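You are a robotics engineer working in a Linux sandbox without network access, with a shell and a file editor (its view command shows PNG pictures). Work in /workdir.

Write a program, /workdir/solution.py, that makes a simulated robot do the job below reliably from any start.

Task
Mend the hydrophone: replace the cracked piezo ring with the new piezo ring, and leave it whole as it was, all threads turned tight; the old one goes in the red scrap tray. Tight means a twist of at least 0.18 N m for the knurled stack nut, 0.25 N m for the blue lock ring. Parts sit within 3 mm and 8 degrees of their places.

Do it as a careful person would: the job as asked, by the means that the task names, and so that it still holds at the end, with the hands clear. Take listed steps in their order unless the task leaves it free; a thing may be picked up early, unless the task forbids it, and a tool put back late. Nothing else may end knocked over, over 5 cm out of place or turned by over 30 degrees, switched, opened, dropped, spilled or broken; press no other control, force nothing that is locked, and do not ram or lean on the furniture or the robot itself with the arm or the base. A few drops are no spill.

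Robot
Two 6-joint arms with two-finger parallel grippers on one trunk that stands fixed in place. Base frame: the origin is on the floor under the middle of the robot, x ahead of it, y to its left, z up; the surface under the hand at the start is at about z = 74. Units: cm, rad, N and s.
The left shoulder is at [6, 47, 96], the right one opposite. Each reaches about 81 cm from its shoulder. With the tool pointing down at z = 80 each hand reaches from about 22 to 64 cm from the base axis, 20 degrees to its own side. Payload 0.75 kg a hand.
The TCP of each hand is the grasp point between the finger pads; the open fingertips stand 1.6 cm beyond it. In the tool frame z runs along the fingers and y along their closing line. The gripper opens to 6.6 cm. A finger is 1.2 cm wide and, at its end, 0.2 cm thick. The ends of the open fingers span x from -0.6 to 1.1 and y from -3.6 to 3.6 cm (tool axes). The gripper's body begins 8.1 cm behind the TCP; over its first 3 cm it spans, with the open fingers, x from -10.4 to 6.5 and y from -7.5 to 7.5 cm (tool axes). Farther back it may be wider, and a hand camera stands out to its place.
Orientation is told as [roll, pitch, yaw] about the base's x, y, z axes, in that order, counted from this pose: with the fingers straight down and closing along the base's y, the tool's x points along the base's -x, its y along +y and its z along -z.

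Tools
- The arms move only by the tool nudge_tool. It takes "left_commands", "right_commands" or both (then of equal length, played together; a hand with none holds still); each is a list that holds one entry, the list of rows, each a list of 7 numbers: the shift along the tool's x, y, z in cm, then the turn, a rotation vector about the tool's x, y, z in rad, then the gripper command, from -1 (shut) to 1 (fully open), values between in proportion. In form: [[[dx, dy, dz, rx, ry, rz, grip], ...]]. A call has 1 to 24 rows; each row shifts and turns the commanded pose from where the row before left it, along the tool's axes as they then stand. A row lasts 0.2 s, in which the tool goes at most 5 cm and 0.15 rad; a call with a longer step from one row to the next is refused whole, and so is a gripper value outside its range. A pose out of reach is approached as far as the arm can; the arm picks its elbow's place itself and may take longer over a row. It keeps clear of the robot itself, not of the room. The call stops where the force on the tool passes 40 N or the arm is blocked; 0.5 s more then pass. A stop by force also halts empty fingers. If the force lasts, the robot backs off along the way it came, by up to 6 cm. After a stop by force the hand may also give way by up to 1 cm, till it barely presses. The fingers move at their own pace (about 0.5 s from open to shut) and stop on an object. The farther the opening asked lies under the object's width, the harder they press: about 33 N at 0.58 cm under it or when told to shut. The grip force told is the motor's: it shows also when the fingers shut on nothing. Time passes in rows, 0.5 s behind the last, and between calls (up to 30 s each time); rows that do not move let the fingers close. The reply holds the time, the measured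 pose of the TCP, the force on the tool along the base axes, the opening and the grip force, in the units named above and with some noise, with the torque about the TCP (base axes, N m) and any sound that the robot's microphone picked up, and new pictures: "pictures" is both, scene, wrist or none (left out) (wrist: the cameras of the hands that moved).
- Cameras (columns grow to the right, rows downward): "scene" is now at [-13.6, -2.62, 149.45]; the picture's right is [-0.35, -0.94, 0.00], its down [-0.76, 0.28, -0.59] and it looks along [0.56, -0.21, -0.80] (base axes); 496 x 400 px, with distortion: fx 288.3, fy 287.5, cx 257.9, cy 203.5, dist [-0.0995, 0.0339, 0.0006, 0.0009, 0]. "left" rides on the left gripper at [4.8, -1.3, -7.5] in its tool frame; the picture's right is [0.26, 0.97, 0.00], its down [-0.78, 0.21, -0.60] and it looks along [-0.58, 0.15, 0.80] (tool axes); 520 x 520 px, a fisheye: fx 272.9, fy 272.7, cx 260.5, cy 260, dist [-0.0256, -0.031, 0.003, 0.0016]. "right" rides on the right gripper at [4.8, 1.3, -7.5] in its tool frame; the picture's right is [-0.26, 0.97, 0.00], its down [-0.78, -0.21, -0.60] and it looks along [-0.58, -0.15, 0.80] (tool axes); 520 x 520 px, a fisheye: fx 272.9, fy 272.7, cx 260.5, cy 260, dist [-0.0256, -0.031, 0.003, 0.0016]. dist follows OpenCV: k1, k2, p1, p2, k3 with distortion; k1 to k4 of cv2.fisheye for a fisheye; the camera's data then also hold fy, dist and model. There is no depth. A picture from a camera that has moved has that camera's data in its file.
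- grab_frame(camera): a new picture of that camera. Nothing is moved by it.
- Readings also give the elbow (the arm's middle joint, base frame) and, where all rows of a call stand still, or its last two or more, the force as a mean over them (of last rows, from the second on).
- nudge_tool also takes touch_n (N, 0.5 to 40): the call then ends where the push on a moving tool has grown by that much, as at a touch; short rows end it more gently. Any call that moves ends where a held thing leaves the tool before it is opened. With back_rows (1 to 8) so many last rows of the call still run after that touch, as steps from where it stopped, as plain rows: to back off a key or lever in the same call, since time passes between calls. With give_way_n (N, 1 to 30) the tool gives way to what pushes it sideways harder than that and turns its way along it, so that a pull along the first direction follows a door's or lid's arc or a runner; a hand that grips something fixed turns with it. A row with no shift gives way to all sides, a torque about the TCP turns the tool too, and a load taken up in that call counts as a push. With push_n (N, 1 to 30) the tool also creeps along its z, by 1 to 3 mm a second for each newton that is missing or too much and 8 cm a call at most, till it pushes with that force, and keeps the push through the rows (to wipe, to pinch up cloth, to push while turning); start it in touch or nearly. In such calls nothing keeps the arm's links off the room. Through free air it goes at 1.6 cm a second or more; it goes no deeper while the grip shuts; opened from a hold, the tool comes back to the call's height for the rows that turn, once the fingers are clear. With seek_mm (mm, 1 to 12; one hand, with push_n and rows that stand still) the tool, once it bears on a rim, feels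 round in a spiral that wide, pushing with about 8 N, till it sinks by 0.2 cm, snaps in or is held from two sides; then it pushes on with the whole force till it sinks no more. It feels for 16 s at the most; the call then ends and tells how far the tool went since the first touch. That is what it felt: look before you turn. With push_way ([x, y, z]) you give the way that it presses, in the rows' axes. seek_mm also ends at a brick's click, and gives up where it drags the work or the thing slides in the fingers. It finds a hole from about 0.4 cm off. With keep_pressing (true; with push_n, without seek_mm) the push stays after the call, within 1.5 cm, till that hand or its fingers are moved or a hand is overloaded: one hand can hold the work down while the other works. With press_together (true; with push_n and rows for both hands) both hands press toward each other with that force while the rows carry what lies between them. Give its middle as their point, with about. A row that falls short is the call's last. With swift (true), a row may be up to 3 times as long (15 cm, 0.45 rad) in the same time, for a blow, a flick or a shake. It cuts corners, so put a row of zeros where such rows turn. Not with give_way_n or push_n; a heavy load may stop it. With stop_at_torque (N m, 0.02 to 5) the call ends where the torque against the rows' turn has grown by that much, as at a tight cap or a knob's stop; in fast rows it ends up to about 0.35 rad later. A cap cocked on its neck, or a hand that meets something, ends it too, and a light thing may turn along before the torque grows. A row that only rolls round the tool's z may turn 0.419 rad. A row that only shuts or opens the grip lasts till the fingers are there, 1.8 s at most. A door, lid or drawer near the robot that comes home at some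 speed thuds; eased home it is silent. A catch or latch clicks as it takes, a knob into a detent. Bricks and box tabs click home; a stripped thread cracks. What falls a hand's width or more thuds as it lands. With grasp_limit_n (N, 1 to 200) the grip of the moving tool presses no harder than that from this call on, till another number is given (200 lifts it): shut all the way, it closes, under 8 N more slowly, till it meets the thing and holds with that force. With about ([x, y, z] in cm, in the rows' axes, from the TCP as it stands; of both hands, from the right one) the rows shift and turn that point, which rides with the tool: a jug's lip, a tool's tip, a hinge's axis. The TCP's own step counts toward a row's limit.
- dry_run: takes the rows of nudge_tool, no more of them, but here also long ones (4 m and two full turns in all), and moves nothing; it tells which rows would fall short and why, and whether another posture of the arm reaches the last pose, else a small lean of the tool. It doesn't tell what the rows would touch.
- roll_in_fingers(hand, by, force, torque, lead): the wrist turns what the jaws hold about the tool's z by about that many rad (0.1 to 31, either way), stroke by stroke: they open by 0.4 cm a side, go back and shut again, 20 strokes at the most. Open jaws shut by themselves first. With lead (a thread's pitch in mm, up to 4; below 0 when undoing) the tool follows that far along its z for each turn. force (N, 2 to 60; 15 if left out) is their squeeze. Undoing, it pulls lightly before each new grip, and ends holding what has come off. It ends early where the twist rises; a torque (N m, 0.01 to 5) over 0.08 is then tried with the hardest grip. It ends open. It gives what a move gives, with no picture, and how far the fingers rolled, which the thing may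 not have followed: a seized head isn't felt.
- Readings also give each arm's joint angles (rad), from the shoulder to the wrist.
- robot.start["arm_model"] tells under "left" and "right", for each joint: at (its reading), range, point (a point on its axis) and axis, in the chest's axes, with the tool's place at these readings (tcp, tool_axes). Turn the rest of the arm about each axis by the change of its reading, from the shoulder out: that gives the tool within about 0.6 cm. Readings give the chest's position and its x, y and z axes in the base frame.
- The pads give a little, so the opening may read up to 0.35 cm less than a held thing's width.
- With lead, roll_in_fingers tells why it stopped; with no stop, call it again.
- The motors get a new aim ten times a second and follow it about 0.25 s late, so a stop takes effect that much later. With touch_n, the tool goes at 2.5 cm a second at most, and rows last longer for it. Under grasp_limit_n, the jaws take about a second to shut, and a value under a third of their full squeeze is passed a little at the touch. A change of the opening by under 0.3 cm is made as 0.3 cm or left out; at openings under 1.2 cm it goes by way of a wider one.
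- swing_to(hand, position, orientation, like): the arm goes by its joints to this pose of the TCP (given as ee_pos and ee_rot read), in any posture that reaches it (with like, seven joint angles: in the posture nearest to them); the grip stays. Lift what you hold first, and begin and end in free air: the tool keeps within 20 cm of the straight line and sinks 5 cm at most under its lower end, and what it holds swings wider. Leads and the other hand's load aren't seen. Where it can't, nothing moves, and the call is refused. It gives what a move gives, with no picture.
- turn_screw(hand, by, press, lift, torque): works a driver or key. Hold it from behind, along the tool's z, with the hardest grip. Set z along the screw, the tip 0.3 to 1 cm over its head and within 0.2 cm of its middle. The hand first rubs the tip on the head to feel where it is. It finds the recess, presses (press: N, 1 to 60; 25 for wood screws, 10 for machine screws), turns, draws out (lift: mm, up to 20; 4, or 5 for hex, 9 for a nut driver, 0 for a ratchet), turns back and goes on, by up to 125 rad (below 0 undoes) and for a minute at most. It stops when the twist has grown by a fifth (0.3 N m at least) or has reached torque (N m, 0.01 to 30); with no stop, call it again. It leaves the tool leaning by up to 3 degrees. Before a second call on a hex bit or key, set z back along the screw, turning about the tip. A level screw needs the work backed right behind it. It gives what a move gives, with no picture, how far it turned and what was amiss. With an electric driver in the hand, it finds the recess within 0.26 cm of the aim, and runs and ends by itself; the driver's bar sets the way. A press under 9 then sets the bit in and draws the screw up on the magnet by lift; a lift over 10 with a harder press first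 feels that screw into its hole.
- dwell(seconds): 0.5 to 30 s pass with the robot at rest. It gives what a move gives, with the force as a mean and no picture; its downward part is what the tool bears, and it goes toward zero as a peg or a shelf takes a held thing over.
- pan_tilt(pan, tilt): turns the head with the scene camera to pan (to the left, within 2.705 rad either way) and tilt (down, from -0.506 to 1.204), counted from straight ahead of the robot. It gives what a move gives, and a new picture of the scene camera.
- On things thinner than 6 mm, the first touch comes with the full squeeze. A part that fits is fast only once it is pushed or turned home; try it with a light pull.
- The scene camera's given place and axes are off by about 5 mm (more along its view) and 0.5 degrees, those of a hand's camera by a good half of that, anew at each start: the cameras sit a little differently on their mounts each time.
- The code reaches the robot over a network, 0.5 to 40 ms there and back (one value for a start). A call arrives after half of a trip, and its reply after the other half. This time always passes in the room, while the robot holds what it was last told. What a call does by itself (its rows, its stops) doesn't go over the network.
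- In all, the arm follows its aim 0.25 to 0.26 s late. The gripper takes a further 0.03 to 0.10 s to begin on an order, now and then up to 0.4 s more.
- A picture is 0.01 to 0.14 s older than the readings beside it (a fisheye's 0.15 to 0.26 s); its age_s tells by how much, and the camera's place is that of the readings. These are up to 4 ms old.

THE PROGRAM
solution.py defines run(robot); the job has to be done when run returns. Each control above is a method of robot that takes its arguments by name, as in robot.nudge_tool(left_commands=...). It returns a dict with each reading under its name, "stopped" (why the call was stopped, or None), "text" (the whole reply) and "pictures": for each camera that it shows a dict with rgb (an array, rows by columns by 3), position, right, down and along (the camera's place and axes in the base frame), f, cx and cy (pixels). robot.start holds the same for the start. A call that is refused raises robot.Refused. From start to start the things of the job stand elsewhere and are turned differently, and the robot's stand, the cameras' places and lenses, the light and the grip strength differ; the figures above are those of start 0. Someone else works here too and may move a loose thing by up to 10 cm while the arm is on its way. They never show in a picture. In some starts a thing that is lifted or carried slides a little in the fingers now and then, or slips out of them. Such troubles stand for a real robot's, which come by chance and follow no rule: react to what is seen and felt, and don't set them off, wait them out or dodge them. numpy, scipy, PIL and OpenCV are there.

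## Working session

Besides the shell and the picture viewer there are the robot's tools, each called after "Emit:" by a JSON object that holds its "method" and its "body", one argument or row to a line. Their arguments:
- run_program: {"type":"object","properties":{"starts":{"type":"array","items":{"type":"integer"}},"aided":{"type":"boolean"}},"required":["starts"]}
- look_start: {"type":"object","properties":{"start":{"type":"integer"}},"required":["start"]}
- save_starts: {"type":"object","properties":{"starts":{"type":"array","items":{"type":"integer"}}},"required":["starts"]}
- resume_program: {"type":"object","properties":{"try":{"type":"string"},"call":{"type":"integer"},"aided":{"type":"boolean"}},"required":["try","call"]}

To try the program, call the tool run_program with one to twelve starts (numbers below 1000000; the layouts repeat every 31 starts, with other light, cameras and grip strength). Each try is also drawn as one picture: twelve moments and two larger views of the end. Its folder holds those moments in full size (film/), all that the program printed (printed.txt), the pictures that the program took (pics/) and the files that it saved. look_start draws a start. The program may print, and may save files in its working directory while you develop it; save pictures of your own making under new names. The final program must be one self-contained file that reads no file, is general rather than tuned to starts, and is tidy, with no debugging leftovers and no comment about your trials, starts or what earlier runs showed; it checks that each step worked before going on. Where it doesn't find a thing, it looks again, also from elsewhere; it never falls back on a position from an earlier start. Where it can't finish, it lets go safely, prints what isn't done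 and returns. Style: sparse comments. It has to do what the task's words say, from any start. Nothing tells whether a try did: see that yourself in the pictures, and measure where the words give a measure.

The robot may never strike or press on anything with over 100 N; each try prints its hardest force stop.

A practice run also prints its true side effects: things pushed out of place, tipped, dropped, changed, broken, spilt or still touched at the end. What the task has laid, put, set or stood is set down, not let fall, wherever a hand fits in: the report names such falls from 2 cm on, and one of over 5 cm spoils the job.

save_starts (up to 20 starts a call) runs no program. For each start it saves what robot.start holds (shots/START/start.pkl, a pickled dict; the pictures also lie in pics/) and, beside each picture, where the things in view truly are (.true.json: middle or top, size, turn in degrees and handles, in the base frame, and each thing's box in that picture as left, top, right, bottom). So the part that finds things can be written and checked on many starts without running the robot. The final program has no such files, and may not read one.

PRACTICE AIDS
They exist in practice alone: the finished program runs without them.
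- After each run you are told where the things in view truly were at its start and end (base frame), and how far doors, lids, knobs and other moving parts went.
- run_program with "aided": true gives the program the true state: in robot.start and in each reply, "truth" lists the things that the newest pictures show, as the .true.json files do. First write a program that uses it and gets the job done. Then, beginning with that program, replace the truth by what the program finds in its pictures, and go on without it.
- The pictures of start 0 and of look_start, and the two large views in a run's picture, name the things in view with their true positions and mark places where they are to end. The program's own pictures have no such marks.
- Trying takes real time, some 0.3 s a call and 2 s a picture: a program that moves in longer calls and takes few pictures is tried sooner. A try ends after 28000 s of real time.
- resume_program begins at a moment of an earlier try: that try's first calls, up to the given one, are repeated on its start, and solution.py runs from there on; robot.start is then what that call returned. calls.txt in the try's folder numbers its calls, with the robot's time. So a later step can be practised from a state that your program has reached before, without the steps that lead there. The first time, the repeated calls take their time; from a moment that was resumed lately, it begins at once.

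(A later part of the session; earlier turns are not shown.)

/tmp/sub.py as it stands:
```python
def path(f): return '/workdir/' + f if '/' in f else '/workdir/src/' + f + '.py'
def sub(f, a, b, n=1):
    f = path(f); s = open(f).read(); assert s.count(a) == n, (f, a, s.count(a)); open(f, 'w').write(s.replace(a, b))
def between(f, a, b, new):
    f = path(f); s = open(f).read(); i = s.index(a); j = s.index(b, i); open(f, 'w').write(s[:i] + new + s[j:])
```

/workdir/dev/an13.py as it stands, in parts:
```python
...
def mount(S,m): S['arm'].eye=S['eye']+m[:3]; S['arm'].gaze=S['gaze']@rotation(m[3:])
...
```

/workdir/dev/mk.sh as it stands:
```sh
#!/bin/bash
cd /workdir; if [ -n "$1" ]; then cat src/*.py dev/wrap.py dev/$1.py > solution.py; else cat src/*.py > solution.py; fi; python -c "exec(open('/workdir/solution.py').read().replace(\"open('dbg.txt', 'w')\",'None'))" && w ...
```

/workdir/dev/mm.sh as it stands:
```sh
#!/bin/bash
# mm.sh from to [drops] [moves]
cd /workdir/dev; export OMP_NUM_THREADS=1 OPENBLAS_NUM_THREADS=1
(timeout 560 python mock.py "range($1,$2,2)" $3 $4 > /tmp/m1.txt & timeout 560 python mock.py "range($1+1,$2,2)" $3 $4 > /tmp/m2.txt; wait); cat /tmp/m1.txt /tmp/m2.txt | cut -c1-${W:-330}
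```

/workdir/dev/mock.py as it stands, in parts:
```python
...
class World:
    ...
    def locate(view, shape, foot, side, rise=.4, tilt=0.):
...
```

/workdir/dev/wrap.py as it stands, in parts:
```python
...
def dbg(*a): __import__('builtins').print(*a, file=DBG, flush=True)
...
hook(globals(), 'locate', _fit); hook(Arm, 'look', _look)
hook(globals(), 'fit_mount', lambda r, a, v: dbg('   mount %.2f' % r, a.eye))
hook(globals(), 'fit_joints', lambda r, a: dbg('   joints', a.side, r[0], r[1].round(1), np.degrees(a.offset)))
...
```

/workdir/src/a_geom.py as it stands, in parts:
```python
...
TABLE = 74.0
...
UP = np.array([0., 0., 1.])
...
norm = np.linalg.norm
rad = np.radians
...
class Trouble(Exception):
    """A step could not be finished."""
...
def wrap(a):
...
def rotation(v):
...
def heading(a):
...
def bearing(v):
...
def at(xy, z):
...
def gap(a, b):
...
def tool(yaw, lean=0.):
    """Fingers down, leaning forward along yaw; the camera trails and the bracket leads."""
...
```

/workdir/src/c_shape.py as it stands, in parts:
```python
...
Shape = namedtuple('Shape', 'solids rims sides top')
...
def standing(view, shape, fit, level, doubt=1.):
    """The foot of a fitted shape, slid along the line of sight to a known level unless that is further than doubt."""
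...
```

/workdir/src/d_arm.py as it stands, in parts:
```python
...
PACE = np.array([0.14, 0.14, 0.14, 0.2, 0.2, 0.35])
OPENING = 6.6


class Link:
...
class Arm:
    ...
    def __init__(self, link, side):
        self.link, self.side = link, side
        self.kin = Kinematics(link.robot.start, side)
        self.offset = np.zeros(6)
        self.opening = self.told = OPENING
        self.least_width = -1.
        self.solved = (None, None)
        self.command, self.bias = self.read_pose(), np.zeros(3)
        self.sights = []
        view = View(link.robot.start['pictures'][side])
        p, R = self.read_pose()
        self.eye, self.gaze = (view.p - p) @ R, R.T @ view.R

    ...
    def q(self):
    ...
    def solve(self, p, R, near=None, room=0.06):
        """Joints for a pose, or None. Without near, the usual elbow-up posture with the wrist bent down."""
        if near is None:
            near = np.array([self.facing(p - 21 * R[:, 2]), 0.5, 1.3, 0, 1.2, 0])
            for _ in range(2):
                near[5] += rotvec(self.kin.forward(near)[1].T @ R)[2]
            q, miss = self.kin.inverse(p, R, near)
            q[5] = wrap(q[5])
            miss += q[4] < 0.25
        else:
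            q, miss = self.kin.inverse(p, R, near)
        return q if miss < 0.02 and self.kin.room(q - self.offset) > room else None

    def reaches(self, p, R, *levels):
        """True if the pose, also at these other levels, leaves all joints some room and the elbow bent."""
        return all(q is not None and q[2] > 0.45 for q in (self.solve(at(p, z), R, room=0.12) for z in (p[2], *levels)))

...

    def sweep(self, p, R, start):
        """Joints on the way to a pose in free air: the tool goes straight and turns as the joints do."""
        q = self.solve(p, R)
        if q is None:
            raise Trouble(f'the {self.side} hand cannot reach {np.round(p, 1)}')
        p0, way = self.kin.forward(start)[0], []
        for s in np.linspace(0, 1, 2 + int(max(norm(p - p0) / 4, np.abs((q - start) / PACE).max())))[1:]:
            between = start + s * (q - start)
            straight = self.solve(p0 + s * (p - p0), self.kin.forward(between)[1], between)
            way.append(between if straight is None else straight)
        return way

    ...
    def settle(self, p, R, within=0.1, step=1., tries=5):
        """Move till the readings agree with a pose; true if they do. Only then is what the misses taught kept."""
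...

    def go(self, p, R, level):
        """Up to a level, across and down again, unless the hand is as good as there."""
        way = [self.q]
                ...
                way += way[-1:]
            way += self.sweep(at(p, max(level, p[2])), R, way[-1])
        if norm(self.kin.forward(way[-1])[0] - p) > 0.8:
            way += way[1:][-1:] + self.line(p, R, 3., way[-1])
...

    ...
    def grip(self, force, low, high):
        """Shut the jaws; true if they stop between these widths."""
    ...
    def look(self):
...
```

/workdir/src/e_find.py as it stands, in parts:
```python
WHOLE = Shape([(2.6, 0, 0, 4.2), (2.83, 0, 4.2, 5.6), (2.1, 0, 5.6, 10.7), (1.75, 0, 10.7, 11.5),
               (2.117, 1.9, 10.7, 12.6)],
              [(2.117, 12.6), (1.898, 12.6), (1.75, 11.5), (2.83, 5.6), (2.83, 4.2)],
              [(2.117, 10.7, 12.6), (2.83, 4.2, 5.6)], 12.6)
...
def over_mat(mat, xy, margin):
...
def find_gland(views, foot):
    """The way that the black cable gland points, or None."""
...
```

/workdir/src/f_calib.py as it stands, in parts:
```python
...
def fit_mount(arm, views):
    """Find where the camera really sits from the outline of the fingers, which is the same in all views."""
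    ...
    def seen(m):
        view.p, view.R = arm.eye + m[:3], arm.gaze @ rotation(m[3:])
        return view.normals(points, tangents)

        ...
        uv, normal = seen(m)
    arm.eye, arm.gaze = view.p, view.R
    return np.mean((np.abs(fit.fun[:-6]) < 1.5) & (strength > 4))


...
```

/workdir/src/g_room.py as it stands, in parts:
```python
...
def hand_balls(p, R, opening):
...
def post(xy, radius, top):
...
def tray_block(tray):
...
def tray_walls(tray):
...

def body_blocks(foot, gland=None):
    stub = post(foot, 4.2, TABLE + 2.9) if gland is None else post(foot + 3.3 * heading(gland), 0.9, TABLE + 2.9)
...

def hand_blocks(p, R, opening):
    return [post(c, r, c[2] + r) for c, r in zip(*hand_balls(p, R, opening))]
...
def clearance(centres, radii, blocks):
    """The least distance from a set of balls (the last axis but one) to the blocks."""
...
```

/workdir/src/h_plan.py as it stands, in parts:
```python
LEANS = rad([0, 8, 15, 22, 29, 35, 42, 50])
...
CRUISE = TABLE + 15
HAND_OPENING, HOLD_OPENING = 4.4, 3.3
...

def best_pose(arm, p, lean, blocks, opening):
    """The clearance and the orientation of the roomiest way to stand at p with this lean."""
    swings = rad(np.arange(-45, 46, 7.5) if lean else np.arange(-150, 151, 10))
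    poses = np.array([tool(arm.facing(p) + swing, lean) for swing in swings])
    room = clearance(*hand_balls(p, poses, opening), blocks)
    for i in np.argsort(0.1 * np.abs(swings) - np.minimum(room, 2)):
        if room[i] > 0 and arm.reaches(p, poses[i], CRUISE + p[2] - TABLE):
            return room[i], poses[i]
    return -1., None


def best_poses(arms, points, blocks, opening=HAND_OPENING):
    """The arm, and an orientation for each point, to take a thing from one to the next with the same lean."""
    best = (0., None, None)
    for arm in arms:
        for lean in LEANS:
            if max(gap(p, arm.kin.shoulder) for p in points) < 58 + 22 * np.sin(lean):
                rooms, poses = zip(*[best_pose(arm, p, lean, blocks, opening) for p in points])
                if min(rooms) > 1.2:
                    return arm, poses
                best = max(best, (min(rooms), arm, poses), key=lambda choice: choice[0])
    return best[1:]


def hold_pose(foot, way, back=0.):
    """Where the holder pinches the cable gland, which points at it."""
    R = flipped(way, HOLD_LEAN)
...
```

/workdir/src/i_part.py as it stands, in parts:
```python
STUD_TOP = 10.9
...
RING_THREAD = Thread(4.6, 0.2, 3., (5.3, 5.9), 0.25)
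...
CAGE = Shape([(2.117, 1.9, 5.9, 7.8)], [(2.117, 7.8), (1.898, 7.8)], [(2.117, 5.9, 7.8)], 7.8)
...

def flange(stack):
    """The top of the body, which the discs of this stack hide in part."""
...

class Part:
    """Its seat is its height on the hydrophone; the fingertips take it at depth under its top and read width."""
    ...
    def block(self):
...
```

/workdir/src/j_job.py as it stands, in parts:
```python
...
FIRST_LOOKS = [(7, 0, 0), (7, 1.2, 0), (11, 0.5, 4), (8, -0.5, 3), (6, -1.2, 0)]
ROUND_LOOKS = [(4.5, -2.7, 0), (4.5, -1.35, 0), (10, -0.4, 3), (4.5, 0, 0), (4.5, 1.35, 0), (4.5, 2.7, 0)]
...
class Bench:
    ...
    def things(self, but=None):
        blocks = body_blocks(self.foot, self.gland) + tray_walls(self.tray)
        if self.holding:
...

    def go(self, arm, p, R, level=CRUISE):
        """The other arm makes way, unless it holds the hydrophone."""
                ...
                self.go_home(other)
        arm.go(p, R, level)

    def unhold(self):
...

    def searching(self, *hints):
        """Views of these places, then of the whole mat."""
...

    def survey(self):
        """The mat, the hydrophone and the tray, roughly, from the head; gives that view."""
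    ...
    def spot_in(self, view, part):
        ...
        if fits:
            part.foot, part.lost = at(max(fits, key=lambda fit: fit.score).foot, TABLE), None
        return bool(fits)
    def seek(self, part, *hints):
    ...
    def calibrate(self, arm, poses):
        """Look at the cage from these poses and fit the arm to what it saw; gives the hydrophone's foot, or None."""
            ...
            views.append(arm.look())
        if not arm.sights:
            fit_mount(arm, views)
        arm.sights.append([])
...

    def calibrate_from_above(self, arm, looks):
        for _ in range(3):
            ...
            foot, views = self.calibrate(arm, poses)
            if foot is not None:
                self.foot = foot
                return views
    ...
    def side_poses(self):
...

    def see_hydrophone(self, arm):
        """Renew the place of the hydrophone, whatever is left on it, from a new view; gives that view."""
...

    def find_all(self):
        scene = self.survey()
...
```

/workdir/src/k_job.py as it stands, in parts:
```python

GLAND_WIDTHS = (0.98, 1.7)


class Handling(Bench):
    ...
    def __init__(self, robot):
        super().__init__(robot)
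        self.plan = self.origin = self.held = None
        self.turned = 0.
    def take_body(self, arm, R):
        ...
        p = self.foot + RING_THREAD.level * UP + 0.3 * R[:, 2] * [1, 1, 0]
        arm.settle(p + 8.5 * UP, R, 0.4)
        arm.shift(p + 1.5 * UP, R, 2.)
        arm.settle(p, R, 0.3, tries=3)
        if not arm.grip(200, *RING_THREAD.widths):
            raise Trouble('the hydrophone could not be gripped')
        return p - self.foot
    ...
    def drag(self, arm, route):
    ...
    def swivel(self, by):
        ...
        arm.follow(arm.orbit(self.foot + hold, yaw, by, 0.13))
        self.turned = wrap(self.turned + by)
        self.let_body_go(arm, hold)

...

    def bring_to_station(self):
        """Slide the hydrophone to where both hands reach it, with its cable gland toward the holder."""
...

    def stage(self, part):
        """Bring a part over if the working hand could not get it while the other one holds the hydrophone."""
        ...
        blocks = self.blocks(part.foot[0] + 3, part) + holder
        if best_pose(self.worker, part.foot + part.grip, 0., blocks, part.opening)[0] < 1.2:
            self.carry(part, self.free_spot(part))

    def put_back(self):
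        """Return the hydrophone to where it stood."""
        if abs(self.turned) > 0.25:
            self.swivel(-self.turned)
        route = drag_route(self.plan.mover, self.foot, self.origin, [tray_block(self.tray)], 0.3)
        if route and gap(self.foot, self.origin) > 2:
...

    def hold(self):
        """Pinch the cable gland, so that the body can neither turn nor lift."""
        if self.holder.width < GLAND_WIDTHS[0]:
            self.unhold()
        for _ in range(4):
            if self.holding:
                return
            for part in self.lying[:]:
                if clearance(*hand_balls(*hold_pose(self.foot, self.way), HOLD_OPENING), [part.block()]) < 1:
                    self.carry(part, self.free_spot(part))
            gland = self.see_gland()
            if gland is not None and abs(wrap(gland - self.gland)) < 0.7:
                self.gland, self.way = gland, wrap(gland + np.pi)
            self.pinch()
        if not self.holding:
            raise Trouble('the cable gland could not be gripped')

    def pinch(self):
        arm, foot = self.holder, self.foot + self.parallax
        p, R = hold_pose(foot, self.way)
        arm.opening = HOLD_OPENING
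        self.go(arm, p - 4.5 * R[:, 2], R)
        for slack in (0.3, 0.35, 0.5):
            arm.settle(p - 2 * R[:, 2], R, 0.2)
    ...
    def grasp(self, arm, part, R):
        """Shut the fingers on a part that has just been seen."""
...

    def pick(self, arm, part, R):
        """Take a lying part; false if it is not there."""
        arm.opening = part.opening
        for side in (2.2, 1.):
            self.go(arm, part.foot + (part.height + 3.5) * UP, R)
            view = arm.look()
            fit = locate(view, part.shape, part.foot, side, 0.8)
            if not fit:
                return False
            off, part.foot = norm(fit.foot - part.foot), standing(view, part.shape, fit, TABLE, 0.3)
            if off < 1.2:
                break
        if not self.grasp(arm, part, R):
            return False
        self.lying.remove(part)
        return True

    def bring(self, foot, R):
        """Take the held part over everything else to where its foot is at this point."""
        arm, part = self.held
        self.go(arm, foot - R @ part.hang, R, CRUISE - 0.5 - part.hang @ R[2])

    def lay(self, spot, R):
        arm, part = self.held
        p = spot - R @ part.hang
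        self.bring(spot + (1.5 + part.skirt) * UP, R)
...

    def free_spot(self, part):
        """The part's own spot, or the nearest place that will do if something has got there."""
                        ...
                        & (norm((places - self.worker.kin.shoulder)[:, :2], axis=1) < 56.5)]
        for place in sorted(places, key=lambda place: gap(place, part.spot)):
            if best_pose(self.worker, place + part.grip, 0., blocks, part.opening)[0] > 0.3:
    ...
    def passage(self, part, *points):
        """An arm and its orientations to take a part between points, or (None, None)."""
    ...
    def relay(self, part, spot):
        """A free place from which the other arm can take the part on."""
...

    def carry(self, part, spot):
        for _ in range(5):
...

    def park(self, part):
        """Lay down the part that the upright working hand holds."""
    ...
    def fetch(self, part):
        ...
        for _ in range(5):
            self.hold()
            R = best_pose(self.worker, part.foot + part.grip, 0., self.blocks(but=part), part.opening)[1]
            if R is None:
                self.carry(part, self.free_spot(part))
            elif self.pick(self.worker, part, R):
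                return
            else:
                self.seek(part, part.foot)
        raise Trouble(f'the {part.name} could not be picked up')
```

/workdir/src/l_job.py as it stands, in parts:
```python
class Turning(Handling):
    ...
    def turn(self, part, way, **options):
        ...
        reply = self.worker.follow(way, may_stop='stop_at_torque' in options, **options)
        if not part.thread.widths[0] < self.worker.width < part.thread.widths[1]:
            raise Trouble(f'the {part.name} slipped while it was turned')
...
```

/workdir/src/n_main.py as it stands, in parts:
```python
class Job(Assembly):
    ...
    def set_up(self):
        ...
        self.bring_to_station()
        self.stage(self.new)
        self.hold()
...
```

```bash
cd /workdir; cat dev/mock.py; ls; ls runs 2>/dev/null | tail -5
```

```text
"""Kinematic stand-in for the simulator: checks planning, reach, code paths and hand clearances."""
from lib import *
import lib, time, traceback
G = lib.__dict__
NAMES = [p.name for p in hydrophone()]
class Refused(Exception): pass
class Thing:
    def __init__(s, part, foot=None): s.name, s.shape, s.h, s.w, s.seat, s.thread, s.r = part.name, part.shape, part.height, part.width, part.seat, part.thread, part.radius; s.foot, s.u, s.fast = foot, 0., True
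class World:
    Refused = Refused
    def __init__(s, S, body, gland, ring, tray, seed, drops=0., moves=0.):
        s.S, s.rng, s.drops, s.moves = S, np.random.default_rng(seed), drops, moves
        s.body, s.gland, s.tray = at(body, TABLE), gland, tray; s.home = s.body.copy()
        s.stack = [Thing(p) for p in hydrophone()]; s.new = Thing(piezo('new piezo ring', None), at(ring, TABLE)); s.lying = [s.new]
        s.cracked = s.stack[2 * (seed % 2)]; s.t = 0.; s.n = 0; s.notes = {}; s.touch = 0
        s.K = {a: Kinematics(S, a) for a in ('left', 'right')}; s.q = {a: joints(s.K[a], S, a) for a in s.K}
        s.cmd = {a: readpose(S, a) for a in s.K}; s.w = {a: 6.6 for a in s.K}; s.held = {a: None for a in s.K}; s.F = {a: 0. for a in s.K}; s.T = dict(s.F)
        s.mat = find_mat(View(S['pictures']['scene'])) or Mat(24, -36, 20); s.start = s.reply(None, {c: S['pictures'][c] for c in S['pictures']}); s.start['arm_model'] = S['arm_model']
    def note(s, key, v): s.notes[key] = min(s.notes.get(key, (9, 0)), (round(float(v), 2), s.n))
    def pad(s, a): return s.K[a].forward(s.q[a])
    def reply(s, stopped, pics=None):
        r = {'t': s.t, 'stopped': stopped, 'text': '', 'pictures': pics or {}, 'chest axes': s.S['chest axes'], 'chest position': s.S['chest position']}
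        for a, K in s.K.items():
            p, R = s.pad(a); full = np.zeros(7); full[K.used] = s.q[a]
            r.update({a + '_ee_pos': p - R @ PAD, a + '_ee_rot': Rotation.from_matrix(R @ DOWN.T).as_euler('xyz'), a + '_joint angles': full, a + '_grip_width': s.w[a], a + '_wrist_force': [0, 0, s.F[a]], a + '_ft_torque': [0, 0, s.T[a]]})
        return r
    def foot(s, x): return s.body + (x.seat + (x.u * x.thread.pitch if x.thread is NUT_THREAD else 0)) * UP if x in s.stack else x.foot
    def pan_tilt(s, **k): s.t += 2; return s.reply(None, {'scene': s.S['pictures']['scene']})
    def shut(s, a):
        p, R = s.pad(a); top = s.stack[-1] if s.stack else None
        if gap(p, s.body + 3.5 * heading(s.gland)) < 1.1 and p[2] < 76.5: s.held[a], s.w[a] = 'gland', 1.5; return
        if top and top.shape is CAGE and gap(p, s.body) < 1 and 78 < p[2] < 80.3: s.held[a], s.w[a] = 'ring', 5.6; s.rel = s.body - p; return
        for x in s.lying + s.stack[-1:]:
            f = s.foot(x)
            if gap(p, f) < .8 and f[2] - .1 < p[2] < f[2] + x.h:
                s.held[a], s.w[a], x.hang, x.foot = x, x.w, (f - p) @ R, f
                if x in s.lying: s.lying.remove(x)
                elif not x.thread is NUT_THREAD: s.stack.remove(x); x.fast = x.shape is CAP or (x.thread and x.u < x.thread.turns)
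                if not x.thread and x.shape is not CAP or f[2] < 75: x.fast = False
                return
        s.w[a] = 0.
    def level(s): return (s.stack[-1].seat + s.stack[-1].h) if s.stack else 5.5
    def release(s, a, fall=False):
        x, s.held[a] = s.held[a], None
        if not isinstance(x, Thing) or x in s.stack: return
        if gap(x.foot, s.body) < .4:
            x.seat = 4.8 if x.h > 2 else s.level(); s.stack.append(x)
            if x.thread and not x.fast: x.u = x.thread.turns
        else:
            if not fall: s.note('fall', -(x.foot[2] - TABLE))
            x.foot = at(x.foot + (s.rng.normal(0, 2.5, 3) if fall else 0), TABLE + .4 * (clearance(at(x.foot, TABLE)[None], 0, [tray_block(s.tray)]) <= 0)); s.lying.append(x)
            if gap(x.foot, s.body) < 3 + x.r: x.foot = s.body + (3.1 + x.r) * unit(x.foot - s.body) * [1, 1, 0]
    def nudge_tool(s, pictures=None, stop_at_torque=None, swift=False, grasp_limit_n=None, **k):
        (key, (rows,)), = k.items(); a = key.split('_')[0]; o = 'left' if a == 'right' else 'right'; stopped = None; s.n += 1; t0 = s.t
        assert 1 <= len(rows) <= 24
        for row in rows:
            assert norm(row[:3]) <= (15 if swift else 5) and norm(row[3:6]) <= (.45 if swift else .15), row
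            s.t += .2; want = (row[6] + 1) * 3.3
            if want < .1 and s.held[a] is None and s.w[a] > 0: s.shut(a)
            elif want > s.w[a] or s.held[a] is None: s.release(a); s.w[a] = want
            P, R = s.cmd[a]; P, R = P + R @ row[:3], R @ rotation(row[3:6]); s.cmd[a] = P, R
            p0, R0 = s.pad(a); qc = s.K[a].inverse(P + R @ PAD, R, s.q[a])[0] - SAG; p, R = s.K[a].forward(np.clip(s.q[a], qc - PLAY, qc + PLAY)); x = s.held[a]; dyaw = rotvec(R @ R0.T)[2]; z = p[2]; s.T[a] = -.1 * np.sign(dyaw) if abs(dyaw) > .005 else s.T[a]
            th = s.stack[-1] if x == 'ring' and s.held[o] == 'gland' else x if isinstance(x, Thing) and x.thread is NUT_THREAD else None
            if th is not None and th not in s.stack and gap(th.foot, s.body) < .4 and th.foot[2] < TABLE + 10.8 and dyaw < -.05: th.seat, th.u = s.level(), th.thread.turns - .001; s.stack.append(th)
            if th in s.stack:
                th.u += dyaw / TURN; p[2] = p0[2]; th.fast = True
                if th.u < 0: s.T[a] = .1 - th.u * TURN * 2; stopped = 'torque' if stop_at_torque and dyaw < 0 else None
                if th.u > th.thread.turns - .02:
                    th.u, th.fast = min(th.u, th.thread.turns), False
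                    if th is x and z > p0[2] + .2: s.stack.remove(th); p[2] = z
            elif x == 'ring': p[2] = p0[2]; s.body = at(p + s.rel, TABLE); s.gland += dyaw; s.note('drag', clearance(np.array([s.body + 3.6 * heading(s.gland), s.body]), np.array([.6, 2.6]), [tray_block(s.tray)] + [post(y.foot, y.r, 75) for y in s.lying]))
            elif x == 'gland': p = p0
            elif x is not None:
                f = p + R @ x.hang; over = gap(f, s.body) < .5
                floor = TABLE + ((4.8 if x.h > 2 else s.level() + .6 * (x.thread is not None)) if over else .4 * (clearance(at(f, TABLE)[None], 0, [tray_block(s.tray)]) <= 0))
                if x.shape is CAP and over and f[2] < floor - 1.5: x.fast = True
                if x.fast and f[2] > floor + (1.2 if x.shape is CAP else 99): x.fast = False
                p[2] += floor - f[2] if f[2] < floor or x.fast else 0
            s.F[a] = 12 * (p[2] - z)
            q, miss = s.K[a].inverse(p, R, s.q[a]); s.q[a] = q
            if miss > .05 or s.K[a].room(q) < 0: s.note('reach', min(-miss, s.K[a].room(q)))
            c, r = hand_balls(p, R, s.w[a]); s.note('room', clearance(c, r, surroundings(s.mat, 62)))
            c2, r2 = hand_balls(*s.pad(o), s.w[o]); s.note('hands', (norm(c[:, None] - c2, axis=-1) - r[:, None] - r2).min())
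            things = [post(y.foot, y.r, TABLE + y.h) for y in s.lying if gap(y.foot, p) > 1.2] + tray_walls(s.tray)
            top = s.stack[-1] if s.stack else None; whole = [post(s.body, 2.6, 78.8), post(s.body, 2.1 if top and top.h > 2 else 1.4, TABLE + (top.seat + top.h if top and top.h > 2 else 10.9))]
            if gap(p, s.body) > 1 and not (p[2] < 80 and gap(p, s.body + 3.3 * heading(s.gland)) < 4): things += whole
            s.note('parts', clearance(c, r, things))
            if isinstance(x, Thing):
                x.foot = p + R @ x.hang
                if gap(x.foot, s.body) > 1: s.note('load', clearance((x.foot + (x.r - .6 * (x.shape is CAGE)) * UP)[None], x.r, things + hand_blocks(*s.pad(o), s.w[o])))
                if x not in s.stack and x.foot[2] > 77 and s.rng.random() < s.drops: s.release(a, True); s.w[a] = 0.; stopped = 'left the tool'
            elif x is None and s.rng.random() < s.moves:
                y = min(s.lying, key=lambda y: gap(y.foot, p), default=None)
                for _ in range(20 * (y is not None and 3 < gap(y.foot, p) < 15)):
                    f = y.foot + s.rng.uniform(4, 10) * heading(s.rng.uniform(0, 7))
                    if over_mat(s.mat, f, 2) and clearance(f[None], y.r, [tray_block(s.tray)] + body_blocks(s.body) + [post(z.foot, z.r, 80) for z in s.lying if z is not y]) > 1: y.foot = f; s.moves = 0; break
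            if stopped: s.cmd[a] = p - R @ PAD, R; break
        s.t += .5; s.touch += (s.t - t0) * any(s.held.values())
        return s.reply(stopped, {a: s.S['pictures'][a]} if pictures else None)
def install(W):
    def locate(view, shape, foot, side, rise=.4, tilt=0.):
        if shape is WHOLE: c = [W.body] if len(W.stack) == 7 else []
        elif shape.top == 4.8: c = [W.body]
        else: c = [W.foot(x) for x in W.lying + W.stack[-1:] + [h for h in W.held.values() if isinstance(h, Thing)] if x.shape == shape]
        c = [f for f in c if gap(f, foot) < 1.4 * side and abs(f[2] - foot[2]) < rise + .5 and view.sees(f + shape.top * UP + shape.rims[0][0] * np.array([heading(a) for a in range(12)])).mean() > .35]
        return Fit(c[0].copy(), UP, .8) if c else None
    G.update(locate=locate, fit_mount=lambda *a: 1, find_mat=lambda v: W.mat, find_cage=lambda v, m: W.body.copy(), find_gland=lambda v, f: W.gland % TURN,
             find_tray=lambda v, m: W.tray if v.sees(W.tray.middle[None])[0] else None,
             find_strays=lambda v, m, known, white: [at(x.foot, TABLE) for x in W.lying if v.sees(x.foot[None] + UP)[0] and clearance(np.linspace(x.foot + .8 * UP, v.p, 120), 0, known) > .5])
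    def cracked(j):
        try: ORIG(j)
        except Trouble as t:
            if 'alike' not in str(t): raise
        return j.stack[W.stack.index(W.cracked)]
    Assembly.find_cracked = cracked
ORIG = Assembly.find_cracked
def layout(s):
    d = {t['name']: t for f in sorted(glob.glob(f'/workdir/shots/{s}/pics/*.true.json')) for t in (lambda T: T if isinstance(T, list) else T.get('things', T))(json.load(open(f))) if 'centre' in t}
    if 'red scrap tray' not in d: d['red scrap tray'] = {'centre': {3: (60.1, -5.8), 11: (62.6, 7.5)}[s % 31], 'yaw': {3: 135, 11: -8}[s % 31]}
    return d['yellow guard cage']['centre'], rad(d['hydrophone body']['yaw'] + 90), d['piezo ring']['centre'], Tray(at(d['red scrap tray']['centre'], TABLE), rad(d['red scrap tray']['yaw']))
def near(p): return min(gap(p, (6, 47)), gap(p, (6, -47)))
def shuffled(seed):
    r = np.random.default_rng(seed); S = start(seed % 20); mat = find_mat(View(S['pictures']['scene']))
    while True:
        f = lambda a, b, m: np.array([r.uniform(a, b), r.uniform(mat.right + m, mat.left - m), TABLE])
        body, ring, tray = f(36, 54, 8), f(31, 63, 2), Tray(f(35, 59, 7), r.uniform(-.5, .5))
        if clearance(body[None], 0, [tray_block(tray)]) > 5 and clearance(ring[None], 0, [tray_block(tray)]) > 4.5 and gap(body, ring) > 9 and abs(body[1]) < 23 and (seed < 200 or near(body) < 60 and near(ring) < 69.5 and near(tray.middle) < 69.5): return S, body, r.uniform(-1.3, 1.5), ring, tray
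def one(s, drops=0., moves=0., loud=False):
    S, *L = (start(s), *layout(s)) if s < 100 else shuffled(s)
    W = World(S, *L, s, drops, moves); install(W); out = []; G['print'] = lambda *a: out.append(' '.join(map(str, a))); t0 = time.time()
    try: G['run'](W)
    except Exception: out.append(traceback.format_exc()[-900:])
    ok = len(W.stack) == 7 and W.new in W.stack and W.cracked in W.lying and clearance(at(W.cracked.foot, TABLE)[None], 0, [tray_block(W.tray)]) <= 0 and all(x.u < -.005 for x in W.stack if x.thread)
    print(s, 'OK ' if ok else 'BAD', 't=%.0f n=%d cpu %.0f' % (W.t, W.n, time.time() - t0), 'back %.1f' % gap(W.body, W.home), {k: v for k, v in W.notes.items() if v[0] < {'fall': -.6, 'hands': .5, 'reach': 0}.get(k, .1)}, *[o.replace('Trying again', 'TA') for i, o in enumerate(out) if 'mended' not in o and 'Not done' not in o and o not in out[:i]], flush=True)
    return W
if __name__ == '__main__':
    for s in eval(sys.argv[1]): one(s, *map(float, sys.argv[2:]))
dev
old
pics
runs
shots
solution.py
src
start0
039_start2
039_start43
039_start46
039_start5
039_start8
```

```bash
cd /workdir; cp -r src /workdir/old/src_0550; cat > /tmp/e1.py <<'EOF'
import sys; sys.path.insert(0,'/tmp')
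from sub import *
# arm
sub('d_arm', "np.array([self.facing(p - 21 * R[:, 2]), 0.5, 1.3, 0, 1.2, 0])", "np.array([self.facing(p - WRIST * R[:, 2]) * self.kin.axes[0][2], 0.5, 1.3, 0, 1.2, 0])")
sub('d_arm', "OPENING = 6.6\n", "OPENING = 6.6\nWRIST = 21.\n")
sub('d_arm', "        self.sights = []\n", "        self.sights, self.mount_score = [], 0.\n")
sub('d_arm', """        return all(q is not None and q[2] > 0.45 for q in""", """        if gap(p - WRIST * R[:, 2], self.kin.shoulder) > 64:
            return False
        return all(q is not None and q[2] > 0.45 for q in""")
sub('d_arm', "def sweep(self, p, R, start):", "def sweep(self, p, R, start, haste):")
sub('d_arm', "2 + int(max(norm(p - p0) / 4, np.abs((q - start) / PACE).max())))[1:]", "2 + int(max(norm(p - p0) / 4, np.abs((q - start) / PACE).max()) / haste))[1:]")
sub('d_arm', "def go(self, p, R, level):", "def go(self, p, R, level, haste=1.):")
sub('d_arm', "R, way[-1])\n        if norm(self.kin", "R, way[-1], haste)\n        if norm(self.kin")
# mount: keep the best fit
sub('f_calib', "    arm.eye, arm.gaze = view.p, view.R\n    return np.mean((np.abs(fit.fun[:-6]) < 1.5) & (strength > 4))",
"    score = np.mean((np.abs(fit.fun[:-6]) < 1.5) & (strength > 4))\n    if score > arm.mount_score:\n        arm.eye, arm.gaze, arm.mount_score = view.p, view.R, score")
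sub('f_calib', "view.p, view.R = arm.eye + m[:3], arm.gaze @ rotation(m[3:])", "view.p, view.R = arm.mount[0] + m[:3], arm.mount[1] @ rotation(m[3:])")
sub('d_arm', "self.eye, self.gaze = (view.p - p) @ R, R.T @ view.R", "self.eye, self.gaze = self.mount = (view.p - p) @ R, R.T @ view.R")
sub('j_job', "        if not arm.sights:\n            fit_mount(arm, views)", "        if arm.mount_score < 0.8:\n            fit_mount(arm, views)")
between('j_job', "    def calibrate_from_above", "            if foot is not None:\n                self.foot = foot", '''    def top_poses(self, arm, looks):
        facing = arm.facing(self.foot)
        for height, turn, distance in looks:
            p, R = self.foot + (WHOLE.top + height) * UP - distance * heading(facing + turn), tool(facing + turn)
            nearer = (p - back * heading(facing) for back in range(40))
            yield next(p for p in nearer if arm.reaches(p, R)), R

    def calibrate_from_above(self, arm, looks):
        for _ in range(3):
            foot, views = self.calibrate(arm, self.top_poses(arm, looks))
''')
between('j_job', "    def see_hydrophone", "    def find_all", '''    def see_hydrophone(self, view):
        """Renew the place of the hydrophone, whatever is left on it, from a view."""
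        tall = self.stack and self.stack[-1].height > 2
        shape, seat = (self.stack[-1].shape, self.stack[-1].seat) if tall else (flange(self.stack), 0.)
        fit = locate(view, shape, self.foot + seat * UP, 2.5, 0.5)
        if not fit or fit.score < 0.45:
            raise Trouble('the hydrophone is not where it was')
        self.foot = at(standing(view, shape, fit, TABLE + seat), TABLE)

    def see_gland(self):
        """The way that the cable gland points, or None."""
        for view in self.circling():
            self.see_hydrophone(view)
            gland = find_gland([view], self.foot)
            if gland is not None:
                return gland
        return None

    def calibrate_holder(self):
        """Fit the holder to looks from above and from its side, and turn its frame into line with the worker's."""
        arm = self.holder
        if not arm.sights:
            self.calibrate(arm, self.top_poses(arm, FIRST_LOOKS))
        foot = self.calibrate(arm, self.side_poses())[0]
        if foot is None or gap(foot, self.foot) > 4.5:
            raise Trouble('the holding hand could not measure the hydrophone')
        turn = arm.facing(self.foot) - arm.facing(foot)
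        arm.offset[0] += turn * arm.kin.axes[0][2]
        self.parallax = arm.kin.shoulder + rotation(turn * UP) @ (foot - arm.kin.shoulder) - self.foot

''')
between('j_job', "    def searching", "    def survey", '''    def circling(self):
        """Views down on the hydrophone from all round, the first from the holder's side."""
        arm = self.worker
        for yaw in self.way + rad([0, 90, -90, 180]) if arm else ():
            p, R = self.foot + (WHOLE.top + 3) * UP - 2 * heading(yaw), tool(yaw)
            if arm.reaches(p, R):
                arm.opening = OPENING
                self.go(arm, p, R)
                yield arm.look()

    def searching(self, *hints):
        """Views of these places, then round the hydrophone, then of the whole mat."""
        places = [at((x, y), TABLE) for x in (38, 56) for y in np.linspace(self.mat.right + 9, self.mat.left - 9, 3)]
        if self.holding:
            yield from filter(None, map(self.look_at, hints))
            self.unhold()
        yield from filter(None, map(self.look_at, hints))
        yield from self.circling()
        yield from filter(None, map(self.look_at, sorted(places, key=lambda place: gap(place, hints[0]))))

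''')
sub('j_job', "            part.foot, part.lost = at(max(fits, key=lambda fit: fit.score).foot, TABLE), None", "            fit = max(fits, key=lambda fit: fit.score)\n            part.foot, part.lost = at(standing(view, part.shape, fit, TABLE), TABLE), None")
sub('j_job', "blocks = body_blocks(self.foot, self.gland) + tray_walls(self.tray)", "blocks = body_blocks(self.foot, self.gland, self.stack) + tray_walls(self.tray)")
sub('j_job', "    def go(self, arm, p, R, level=CRUISE):", "    def go(self, arm, p, R, level=CRUISE, haste=1.):")
sub('j_job', "        arm.go(p, R, level)\n", "        arm.go(p, R, level, haste)\n")
between('g_room', "def body_blocks", "def hand_blocks", '''def body_blocks(foot, gland=None, stack=None):
    """The hydrophone: whole, or with what is left of its stack."""
    stub = post(foot, 4.2, TABLE + 2.9) if gland is None else post(foot + 3.3 * heading(gland), 0.9, TABLE + 2.9)
    if stack is None or stack and stack[-1].height > 2:
        return [stub, post(foot, 2.8, TABLE + 5.6), post(foot, 2.2, TABLE + WHOLE.top)]
    return [stub, post(foot, 2.6, TABLE + 4.8), post(foot, 1.5, TABLE + stack_top(stack)),
            post(foot, 0.4, TABLE + STUD_TOP)]


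''')
between('i_part', "def flange", "class Part", '''def stack_top(stack):
    return stack[-1].seat + stack[-1].height if stack else 5.5


def flange(stack):
    """The top of the body, which the discs of this stack hide in part."""
    return Shape([(2.44, 0, 0, 4.8), (1.45, 0, 4.8, stack_top(stack))], [(2.44, 4.8)], [], 4.8)


''')
between('h_plan', "def best_pose(", "def hold_pose", '''def best_pose(arm, p, lean, blocks, opening):
    """The clearance and the orientation of the roomiest way to stand at p with this lean."""
    swings = rad(np.arange(-150, 151, 7.5))
    poses = np.array([tool(arm.facing(p) + swing, lean) for swing in swings])
    room = clearance(*hand_balls(p, poses, opening), blocks)
    for i in np.argsort((0.1 + lean) * np.abs(swings) - np.minimum(room, 2)):
        if room[i] > 0 and arm.reaches(p, poses[i], CRUISE + p[2] - TABLE):
            return room[i], poses[i]
    return -1., None


def best_poses(arms, points, blocks, opening=HAND_OPENING):
    """The arm, and an orientation for each point, to take a thing from one to the next with the same lean."""
    best = (0., None, None)
    for arm in arms:
        for lean in LEANS:
            if max(gap(p, arm.kin.shoulder) for p in points) < 58 + 22 * np.sin(lean):
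                rooms, poses = zip(*[best_pose(arm, p, lean, blocks, opening) for p in points])
                if min(rooms) > 1.2:
                    return arm, poses
                if min(rooms) > best[0] + 0.1 * bool(best[1]):
                    best = min(rooms), arm, poses
    return best[1:]


''')
# handling
sub('k_job', "GLAND_WIDTHS = (0.98, 1.7)\n", "GLAND_WIDTHS = (0.98, 1.7)\nBODY_WIDTHS = (4.6, 5.5)\n")
between('k_job', "        self.plan = self.origin = self.held = None", "        arm.settle(p + 8.5", '''        self.plan = self.origin = self.first_gland = self.held = None

    def take_body(self, arm, R):
        """Take the hydrophone by its lock ring or its bare body; gives the way from its foot to the fingertips."""
        whole = self.stack and self.stack[-1].shape is CAGE
        level, widths = (RING_THREAD.level, RING_THREAD.widths) if whole else (3.5, BODY_WIDTHS)
        arm.opening = OPENING
        self.go(arm, self.foot + (WHOLE.top + 3.5) * UP, R)
        self.see_hydrophone(arm.look())
        p = self.foot + level * UP + 0.3 * R[:, 2] * [1, 1, 0]
''')
sub('k_job', "        if not arm.grip(200, *RING_THREAD.widths):\n            raise Trouble('the hydrophone could", "        if not arm.grip(200, *widths):\n            raise Trouble('the hydrophone could")
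sub('k_job', "        self.turned = wrap(self.turned + by)\n", "")
between('k_job', "    def bring_to_station", "    def stage", '''    def align(self, gland, shift, turn):
        """Slide and turn the hydrophone till it stands as planned, within this shift and turn."""
        station, wanted = self.plan.station, self.plan.heading + np.pi
        for _ in range(4):
            if gap(self.foot, station) > shift:
                self.drag(self.worker, np.linspace(self.foot, station, 3))
            elif gland is not None and abs(wrap(wanted - gland)) > turn:
                self.swivel(wrap(wanted - gland))
            else:
                break
            gland, shift = self.see_gland(), max(shift, 1.7)
        if gland is None or abs(wrap(wanted - gland)) > turn + 0.06 or gap(self.foot, station) > shift + 0.3:
            raise Trouble('the hydrophone does not stand as planned')
        self.gland, self.way = gland, wrap(gland + np.pi)

    def bring_to_station(self):
        """Slide the hydrophone to where both hands reach it, with its cable gland toward the holder."""
        arm = self.worker
        if gap(self.foot, self.plan.station) > 0.7:
            self.drag(self.plan.mover, self.plan.route)
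        looks = ROUND_LOOKS if arm.sights else FIRST_LOOKS[1:] + ROUND_LOOKS
        gland = find_gland(self.calibrate_from_above(arm, looks), self.foot)
        self.first_gland = gland if self.first_gland is None else self.first_gland
        self.align(gland, 1.3, 0.09)
        self.calibrate_holder()

''')
sub('k_job', "        if abs(self.turned) > 0.25:\n            self.swivel(-self.turned)\n", "        if abs(wrap(self.first_gland - self.gland)) > 0.25:\n            self.swivel(wrap(self.first_gland - self.gland))\n            self.gland = self.first_gland\n")
between('k_job', "            for part in self.lying[:]:\n", "            self.pinch()", '''            for part in self.lying[:]:
                if self.in_the_way(part):
                    self.carry(part, self.free_spot(part))
            self.align(self.see_gland(), 2.2, 0.25)
''')
sub('k_job', "    def hold(self):", '''    def in_the_way(self, part):
        """True if a part lies where the hydrophone or the holding hand belongs."""
        station = self.plan.station
        if gap(self.foot, station) > 2.2 and gap(part.foot, station) < 4.2 + part.radius:
            return True
        return clearance(*hand_balls(*hold_pose(self.foot, self.way), HOLD_OPENING), [part.block()]) < 1

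    def hold(self):''')
between('k_job', "    def pick(", "    def lay(", '''    def pick(self, arm, part, R):
        """Take a lying part; false if it was not where it was thought to be."""
        arm.opening = part.opening
        for side in (2.2, 1.):
            self.go(arm, part.foot + (part.height + 3.5) * UP, R)
            view = arm.look()
            fit = locate(view, part.shape, part.foot, side, 0.8)
            if not fit:
                self.seek(part, part.foot)
                return False
            off, part.foot = norm(fit.foot - part.foot), standing(view, part.shape, fit, TABLE, 0.3)
            if off < 1.2:
                break
        room = clearance(*hand_balls(part.foot + part.grip, R, part.opening), self.things(part))
        if room < -0.3 or not self.grasp(arm, part, R):
            return False
        self.lying.remove(part)
        return True

    def bring(self, foot, R):
        """Take the held part over everything else to where its foot is at this point."""
        arm, part = self.held
        self.go(arm, foot - R @ part.hang, R, CRUISE - 0.5 - part.hang @ R[2], 0.6 if part.height > 2 else 1.)

''')
between('k_job', "    def free_spot", "        for place in sorted(places, key=lambda place: gap(place, part.spot))", '''    def free_spot(self, part, room=1.3):
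        """The part's own spot, or the nearest place that will do if something has got there."""
        blocks = self.blocks(but=part) + [tray_block(self.tray)] + hand_blocks(*hold_pose(self.foot, self.way), 1.2)
        blocks += [post(self.plan.station, 4.2, TABLE + 1)]
        places = part.spot + np.array([(x, y, 0) for x in range(-30, 31, 2) for y in range(-30, 31, 2)])
        places = places[over_mat(self.mat, places, 2) & (clearance(places[:, None], part.radius, blocks) > room)
                        & (norm((places - self.worker.kin.shoulder)[:, :2], axis=1) < 56.5)]
''')
between('k_job', "    def carry(", "    def park(", '''    def make_room(self, part):
        """Take away the tall thing that keeps the hands from a part."""
        for other in sorted(self.lying, key=lambda other: gap(other.foot, part.foot)):
            if other.height > part.height + 2 and gap(other.foot, part.foot) < gap(self.foot, part.foot):
                return self.carry(other, self.free_spot(other, 3.5))
        if gap(self.foot, part.foot) > 12:
            raise Trouble(f'the {part.name} is out of reach')
        goals = self.foot + 4 * np.array([heading(bearing(self.foot - part.foot) + a) for a in np.linspace(-1, 1, 9)])
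        blocks = [tray_block(self.tray)] + [other.block() for other in self.lying]
        self.drag(self.worker, np.linspace(self.foot, goals[np.argmax(clearance(goals[:, None], 4.2, blocks))], 3))

    def carry(self, part, spot=None):
        """Take a lying part to a spot, or else to a free one, by whichever arms get there."""
        for _ in range(8):
            goal = end = self.free_spot(part) if spot is None else spot
            arm, poses = self.passage(part, part.foot, goal)
            if not arm and self.holding:
                self.unhold()
                continue
            if not arm and not self.passage(part, part.foot)[0]:
                self.make_room(part)
                continue
            if not arm:
                goal = self.relay(part, end)
                arm, poses = self.passage(part, part.foot, goal)
            if self.pick(arm, part, poses[0]):
                self.lay(goal, poses[1])
                if goal is end:
                    return
        raise Trouble(f'the {part.name} could not be moved')

''')
sub('k_job', "                return self.carry(other, self.free_spot(other, 3.5))\n", "                self.carry(other, self.free_spot(other, 3.5))\n                return\n")
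sub('k_job', "self.carry(part, self.free_spot(part))", "self.carry(part)", 3)
sub('k_job', """            self.hold()
            R = best_pose(self.worker, part.foot + part.grip, 0., self.blocks(but=part), part.opening)[1]
            if R is None:
                self.carry(part)
            elif self.pick(self.worker, part, R):
                return
            else:
                self.seek(part, part.foot)
""", """            if not self.holding:
                self.stage(part)
            self.hold()
            R = best_pose(self.worker, part.foot + part.grip, 0., self.blocks(but=part), part.opening)[1]
            if R is None:
                self.carry(part)
            elif self.pick(self.worker, part, R):
                return
""")
sub('l_job', "        if not part.thread.widths[0] <", "        if self.holder.width < GLAND_WIDTHS[0]:\n            raise Trouble('the cable gland slipped out of the holding hand')\n        if not part.thread.widths[0] <")
sub('dev/wrap.py', "dbg('   mount %.2f' % r, a.eye)", "dbg('   mount %.2f' % a.mount_score, a.side, a.eye)")
# mock: bare body can be gripped
sub('dev/mock.py', "        for x in s.lying + s.stack[-1:]:\n            f = s.foot(x)\n            if gap(p, f) < .8", "        if gap(p, s.body) < 1 and 77 < p[2] < 78.1: s.held[a], s.w[a] = 'body', 5.1; s.rel = s.body - p; return\n        for x in s.lying + s.stack[-1:]:\n            f = s.foot(x)\n            if gap(p, f) < .8")
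sub('dev/mock.py', "elif x == 'ring': p[2] = p0[2]", "elif x in ('ring', 'body'): p[2] = p0[2]")
sub('dev/mock.py', "fit_mount=lambda *a: 1", "fit_mount=lambda a, v: setattr(a, 'mount_score', 1)")
EOF
python /tmp/e1.py && dev/mk.sh && cat dev/lib.py | head -20 && dev/mm.sh 0 20
```

```text
1929 solution.py
import sys, pickle, glob, json, os
sys.path.insert(0,'/workdir/dev')
for f in sorted(glob.glob('/workdir/src/*.py')): exec(compile(open(f).read(), f, 'exec'))
from plot import grid, scatter
np.set_printoptions(precision=3, suppress=True, linewidth=200)
def load(run): return pickle.load(open(f'/workdir/runs/{run}/log.pkl','rb'))
def start(s): return pickle.load(open(f'/workdir/shots/{s}/start.pkl','rb'))
def readpose(r,side): return np.array(r[side+'_ee_pos'],float), Rotation.from_euler('xyz', r[side+'_ee_rot']).as_matrix() @ DOWN
def shots(run):
    last=None
    for i,(n,k,r) in enumerate(load(run)):
        if 'left_ee_pos' in r: last=r
        for c,p in r.get('pictures',{}).items():
            if c!='scene': yield i,c,p,last,r,n
def crop(v,uv,marks=(),size=400,pad=25,gamma=.7):
    lo=np.maximum(uv.min(0)-pad,0); hi=uv.max(0)+pad; s=int(min(max(hi-lo),v.rgb.shape[0])); c=(lo+hi)/2; o=np.clip((c-s/2).astype(int),0,np.array(v.rgb.shape[1::-1])-s)
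    im=(255*(v.rgb[o[1]:o[1]+s,o[0]:o[0]+s,::-1]/255.)**gamma).astype(np.uint8); k=size/s
    im=cv2.resize(im,(size,size),interpolation=cv2.INTER_CUBIC)
    for pts,col in marks:
        for q in pts: cv2.circle(im,tuple((((q-o+.5)*k-.5)*16).astype(int).tolist()),16,col,-1,cv2.LINE_AA,4)
0 OK  t=769 n=475 cpu 22 back 0.0 {}
2 OK  t=760 n=470 cpu 18 back 0.0 {}
4 OK  t=768 n=472 cpu 17 back 0.0 {}
6 OK  t=772 n=474 cpu 19 back 0.0 {}
8 OK  t=772 n=472 cpu 14 back 0.0 {}
10 OK  t=756 n=471 cpu 16 back 0.0 {}
12 OK  t=726 n=451 cpu 15 back 0.0 {'room': (-0.07, 65)}
14 OK  t=734 n=450 cpu 12 back 0.0 {}
16 OK  t=798 n=480 cpu 23 back 0.0 {}
18 OK  t=776 n=476 cpu 15 back 0.0 {'parts': (-0.02, 447)}
1 OK  t=690 n=417 cpu 13 back 0.0 {}
3 OK  t=670 n=415 cpu 14 back 0.0 {'room': (-2.45, 74)}
5 OK  t=712 n=433 cpu 13 back 0.0 {}
7 OK  t=686 n=418 cpu 14 back 0.0 {}
9 OK  t=688 n=422 cpu 14 back 0.0 {'load': (-0.02, 295)}
11 OK  t=659 n=408 cpu 13 back 0.0 {'room': (-1.75, 380), 'hands': (-0.51, 304), 'parts': (-0.06, 380)}
13 OK  t=635 n=391 cpu 12 back 0.0 {}
15 OK  t=649 n=409 cpu 11 back 0.1 {}
17 OK  t=671 n=411 cpu 10 back 0.0 {}
19 OK  t=708 n=428 cpu 11 back 0.0 {}
```

```bash
cd /workdir; python - <<'EOF'
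import sys; sys.path.insert(0,'/tmp')
from sub import *
sub('dev/lib.py', "glob.glob('/workdir/src/*.py')", "glob.glob(os.environ.get('SRC', '/workdir/src') + '/*.py')")
sub('k_job', "def stage(self, part):", "def stage(self, part, room):")
sub('k_job', "part.opening)[0] < 1.2:\n            self.carry", "part.opening)[0] < room:\n            self.carry")
sub('k_job', "self.stage(part)", "self.stage(part, 0.1)")
sub('n_main', "self.stage(self.new)", "self.stage(self.new, 1.2)")
sub('dev/mock.py', "def note(s, key, v): s.notes[key] = min(s.notes.get(key, (9, 0)), (round(float(v), 2), s.n))",
 """def note(s, key, v):
        if round(float(v), 2) < s.notes.get(key, (9, 0))[0]: s.notes[key] = (round(float(v), 2), s.n, '>'.join([f.name for f in traceback.extract_stack() if '/src' in f.filename and f.name not in ('run', 'attempt', 'open_up', 'close_up', 'send', 'call', 'follow')][-5:]) if v < -.25 else '')""")
EOF
cd dev; export OMP_NUM_THREADS=1; (python mock.py "[3,11]" > /tmp/a.txt & sed 's/setattr(a, .mount_score., 1)/1/' mock.py > mock_old.py; SRC=/workdir/old/src_0550 python mock_old.py "[3,11]"; wait; cat /tmp/a.txt)
```

```text
3 OK  t=658 n=405 cpu 12 back 0.0 {'room': (-2.42, 64, 'stage>carry>pick>grasp>settle')}
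11 OK  t=644 n=398 cpu 12 back 0.0 {'parts': (-0.15, 370, ''), 'room': (-1.18, 370, 'scrap>carry>lay>let_go>open'), 'hands': (-0.51, 294, 'put_on>tighten>stroke>settle')}
3 OK  t=670 n=415 cpu 14 back 0.0 {'room': (-2.45, 74, 'stage>carry>pick>grasp>settle')}
11 OK  t=659 n=408 cpu 15 back 0.0 {'parts': (-0.06, 380, ''), 'room': (-1.75, 380, 'scrap>carry>lay>let_go>open'), 'hands': (-0.51, 304, 'put_on>tighten>stroke>settle')}
```

```bash
cd /workdir; W=420 dev/mm.sh 0 20 0.004 0.02
```

```text
0 OK  t=883 n=555 cpu 21 back 0.0 {} TA: the right hand was stopped at [36.  -8.  82.2]: left the tool. TA: the right hand lost its load at [36.  -8.  82.7]. TA: the right hand lost its load at [36.  -8.3 85.2].
2 BAD t=715 n=433 cpu 13 back 3.7 {} TA: the right hand lost its load at [33.5 -4.8 86.3]. TA: the right hand lost its load at [45.1 -5.8 87. ]. TA: the brass electrode is not in sight. Stopped: the brass electrode is not in sight.
4 OK  t=918 n=588 cpu 18 back 0.1 {} TA: the right hand lost its load at [ 36.2 -28.5  86.4]. TA: the right hand lost its load at [ 31.  -10.   83.5]. TA: the right hand lost its load at [ 33.3 -10.   89. ].
6 BAD t=562 n=372 cpu 14 back 17.5 {} TA: the right hand lost its load at [35.  -1.  88.7]. TA: the right hand lost its load at [35.  -1.  83.8]. TA: the right hand lost its load at [35.  -1.  84.8]. TA: the right hand lost its load at [35. -1. 84.]. TA: the right hand lost its load at [ 35.2 -21.   86.2]. TA: the brass electrode is not in sight. Stopped: the brass electrode is not in sight.
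8 BAD t=479 n=327 cpu 10 back 10.0 {} TA: the right hand lost its load at [ 45.1 -11.5  88.9]. TA: the new piezo ring is not in sight. Stopped: the new piezo ring is not in sight.
10 OK  t=792 n=493 cpu 13 back 0.0 {} TA: the right hand lost its load at [36.  -8.  85.7].
12 OK  t=727 n=452 cpu 11 back 0.0 {'room': (-0.07, 65, '')}
14 OK  t=748 n=463 cpu 12 back 0.0 {} TA: the right hand lost its load at [38.5 -6.8 88.8].
16 OK  t=838 n=508 cpu 17 back 0.0 {} TA: the right hand lost its load at [41.  -6.  88.1]. TA: the right hand lost its load at [ 39.8 -11.1  89. ].
18 OK  t=906 n=568 cpu 15 back 0.0 {'parts': (-0.02, 539, '')} TA: the right hand lost its load at [ 34.8 -29.7  83.2]. TA: the right hand lost its load at [ 38.3 -11.6  86.8]. TA: the right hand lost its load at [ 37.8 -14.2  85.1].
1 OK  t=744 n=451 cpu 11 back 0.0 {} TA: the right hand lost its load at [45.1 -9.1 85.8].
3 OK  t=795 n=507 cpu 15 back 0.0 {'room': (-2.45, 74, 'stage>carry>pick>grasp>settle')} TA: the right hand lost its load at [ 36.8 -17.2  88.8]. TA: the right hand lost its load at [ 41.  -12.   83.8]. TA: the right hand lost its load at [ 56.2 -15.3  89.2]. TA: the right hand lost its load at [ 41. -12.  86.].
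5 OK  t=715 n=438 cpu 11 back 0.0 {} TA: the right hand lost its load at [ 41.  -17.3  83.6].
7 OK  t=709 n=434 cpu 15 back 0.0 {} TA: the right hand lost its load at [37.  -6.  85.8].
9 OK  t=712 n=442 cpu 13 back 0.0 {'load': (-0.02, 301, '')} TA: the left hand lost its load at [31.8  2.7 88.9].
11 OK  t=659 n=409 cpu 15 back 0.1 {'parts': (-0.06, 381, ''), 'room': (-1.75, 381, 'scrap>carry>lay>let_go>open')}
13 OK  t=648 n=401 cpu 16 back 0.0 {} TA: the right hand lost its load at [ 42.2 -29.8  81. ]. TA: the right hand lost its load at [ 39.8 -23.5  88.9].
15 OK  t=650 n=410 cpu 13 back 0.1 {}
17 OK  t=753 n=471 cpu 13 back 0.0 {} TA: the right hand lost its load at [ 36.8 -27.6  89. ].
19 BAD t=433 n=309 cpu 10 back 15.7 {'drag': (-2.07, 47, 'set_up>bring_to_station>align>swivel')} TA: the new piezo ring is not in sight. Stopped: the new piezo ring is not in sight.
```

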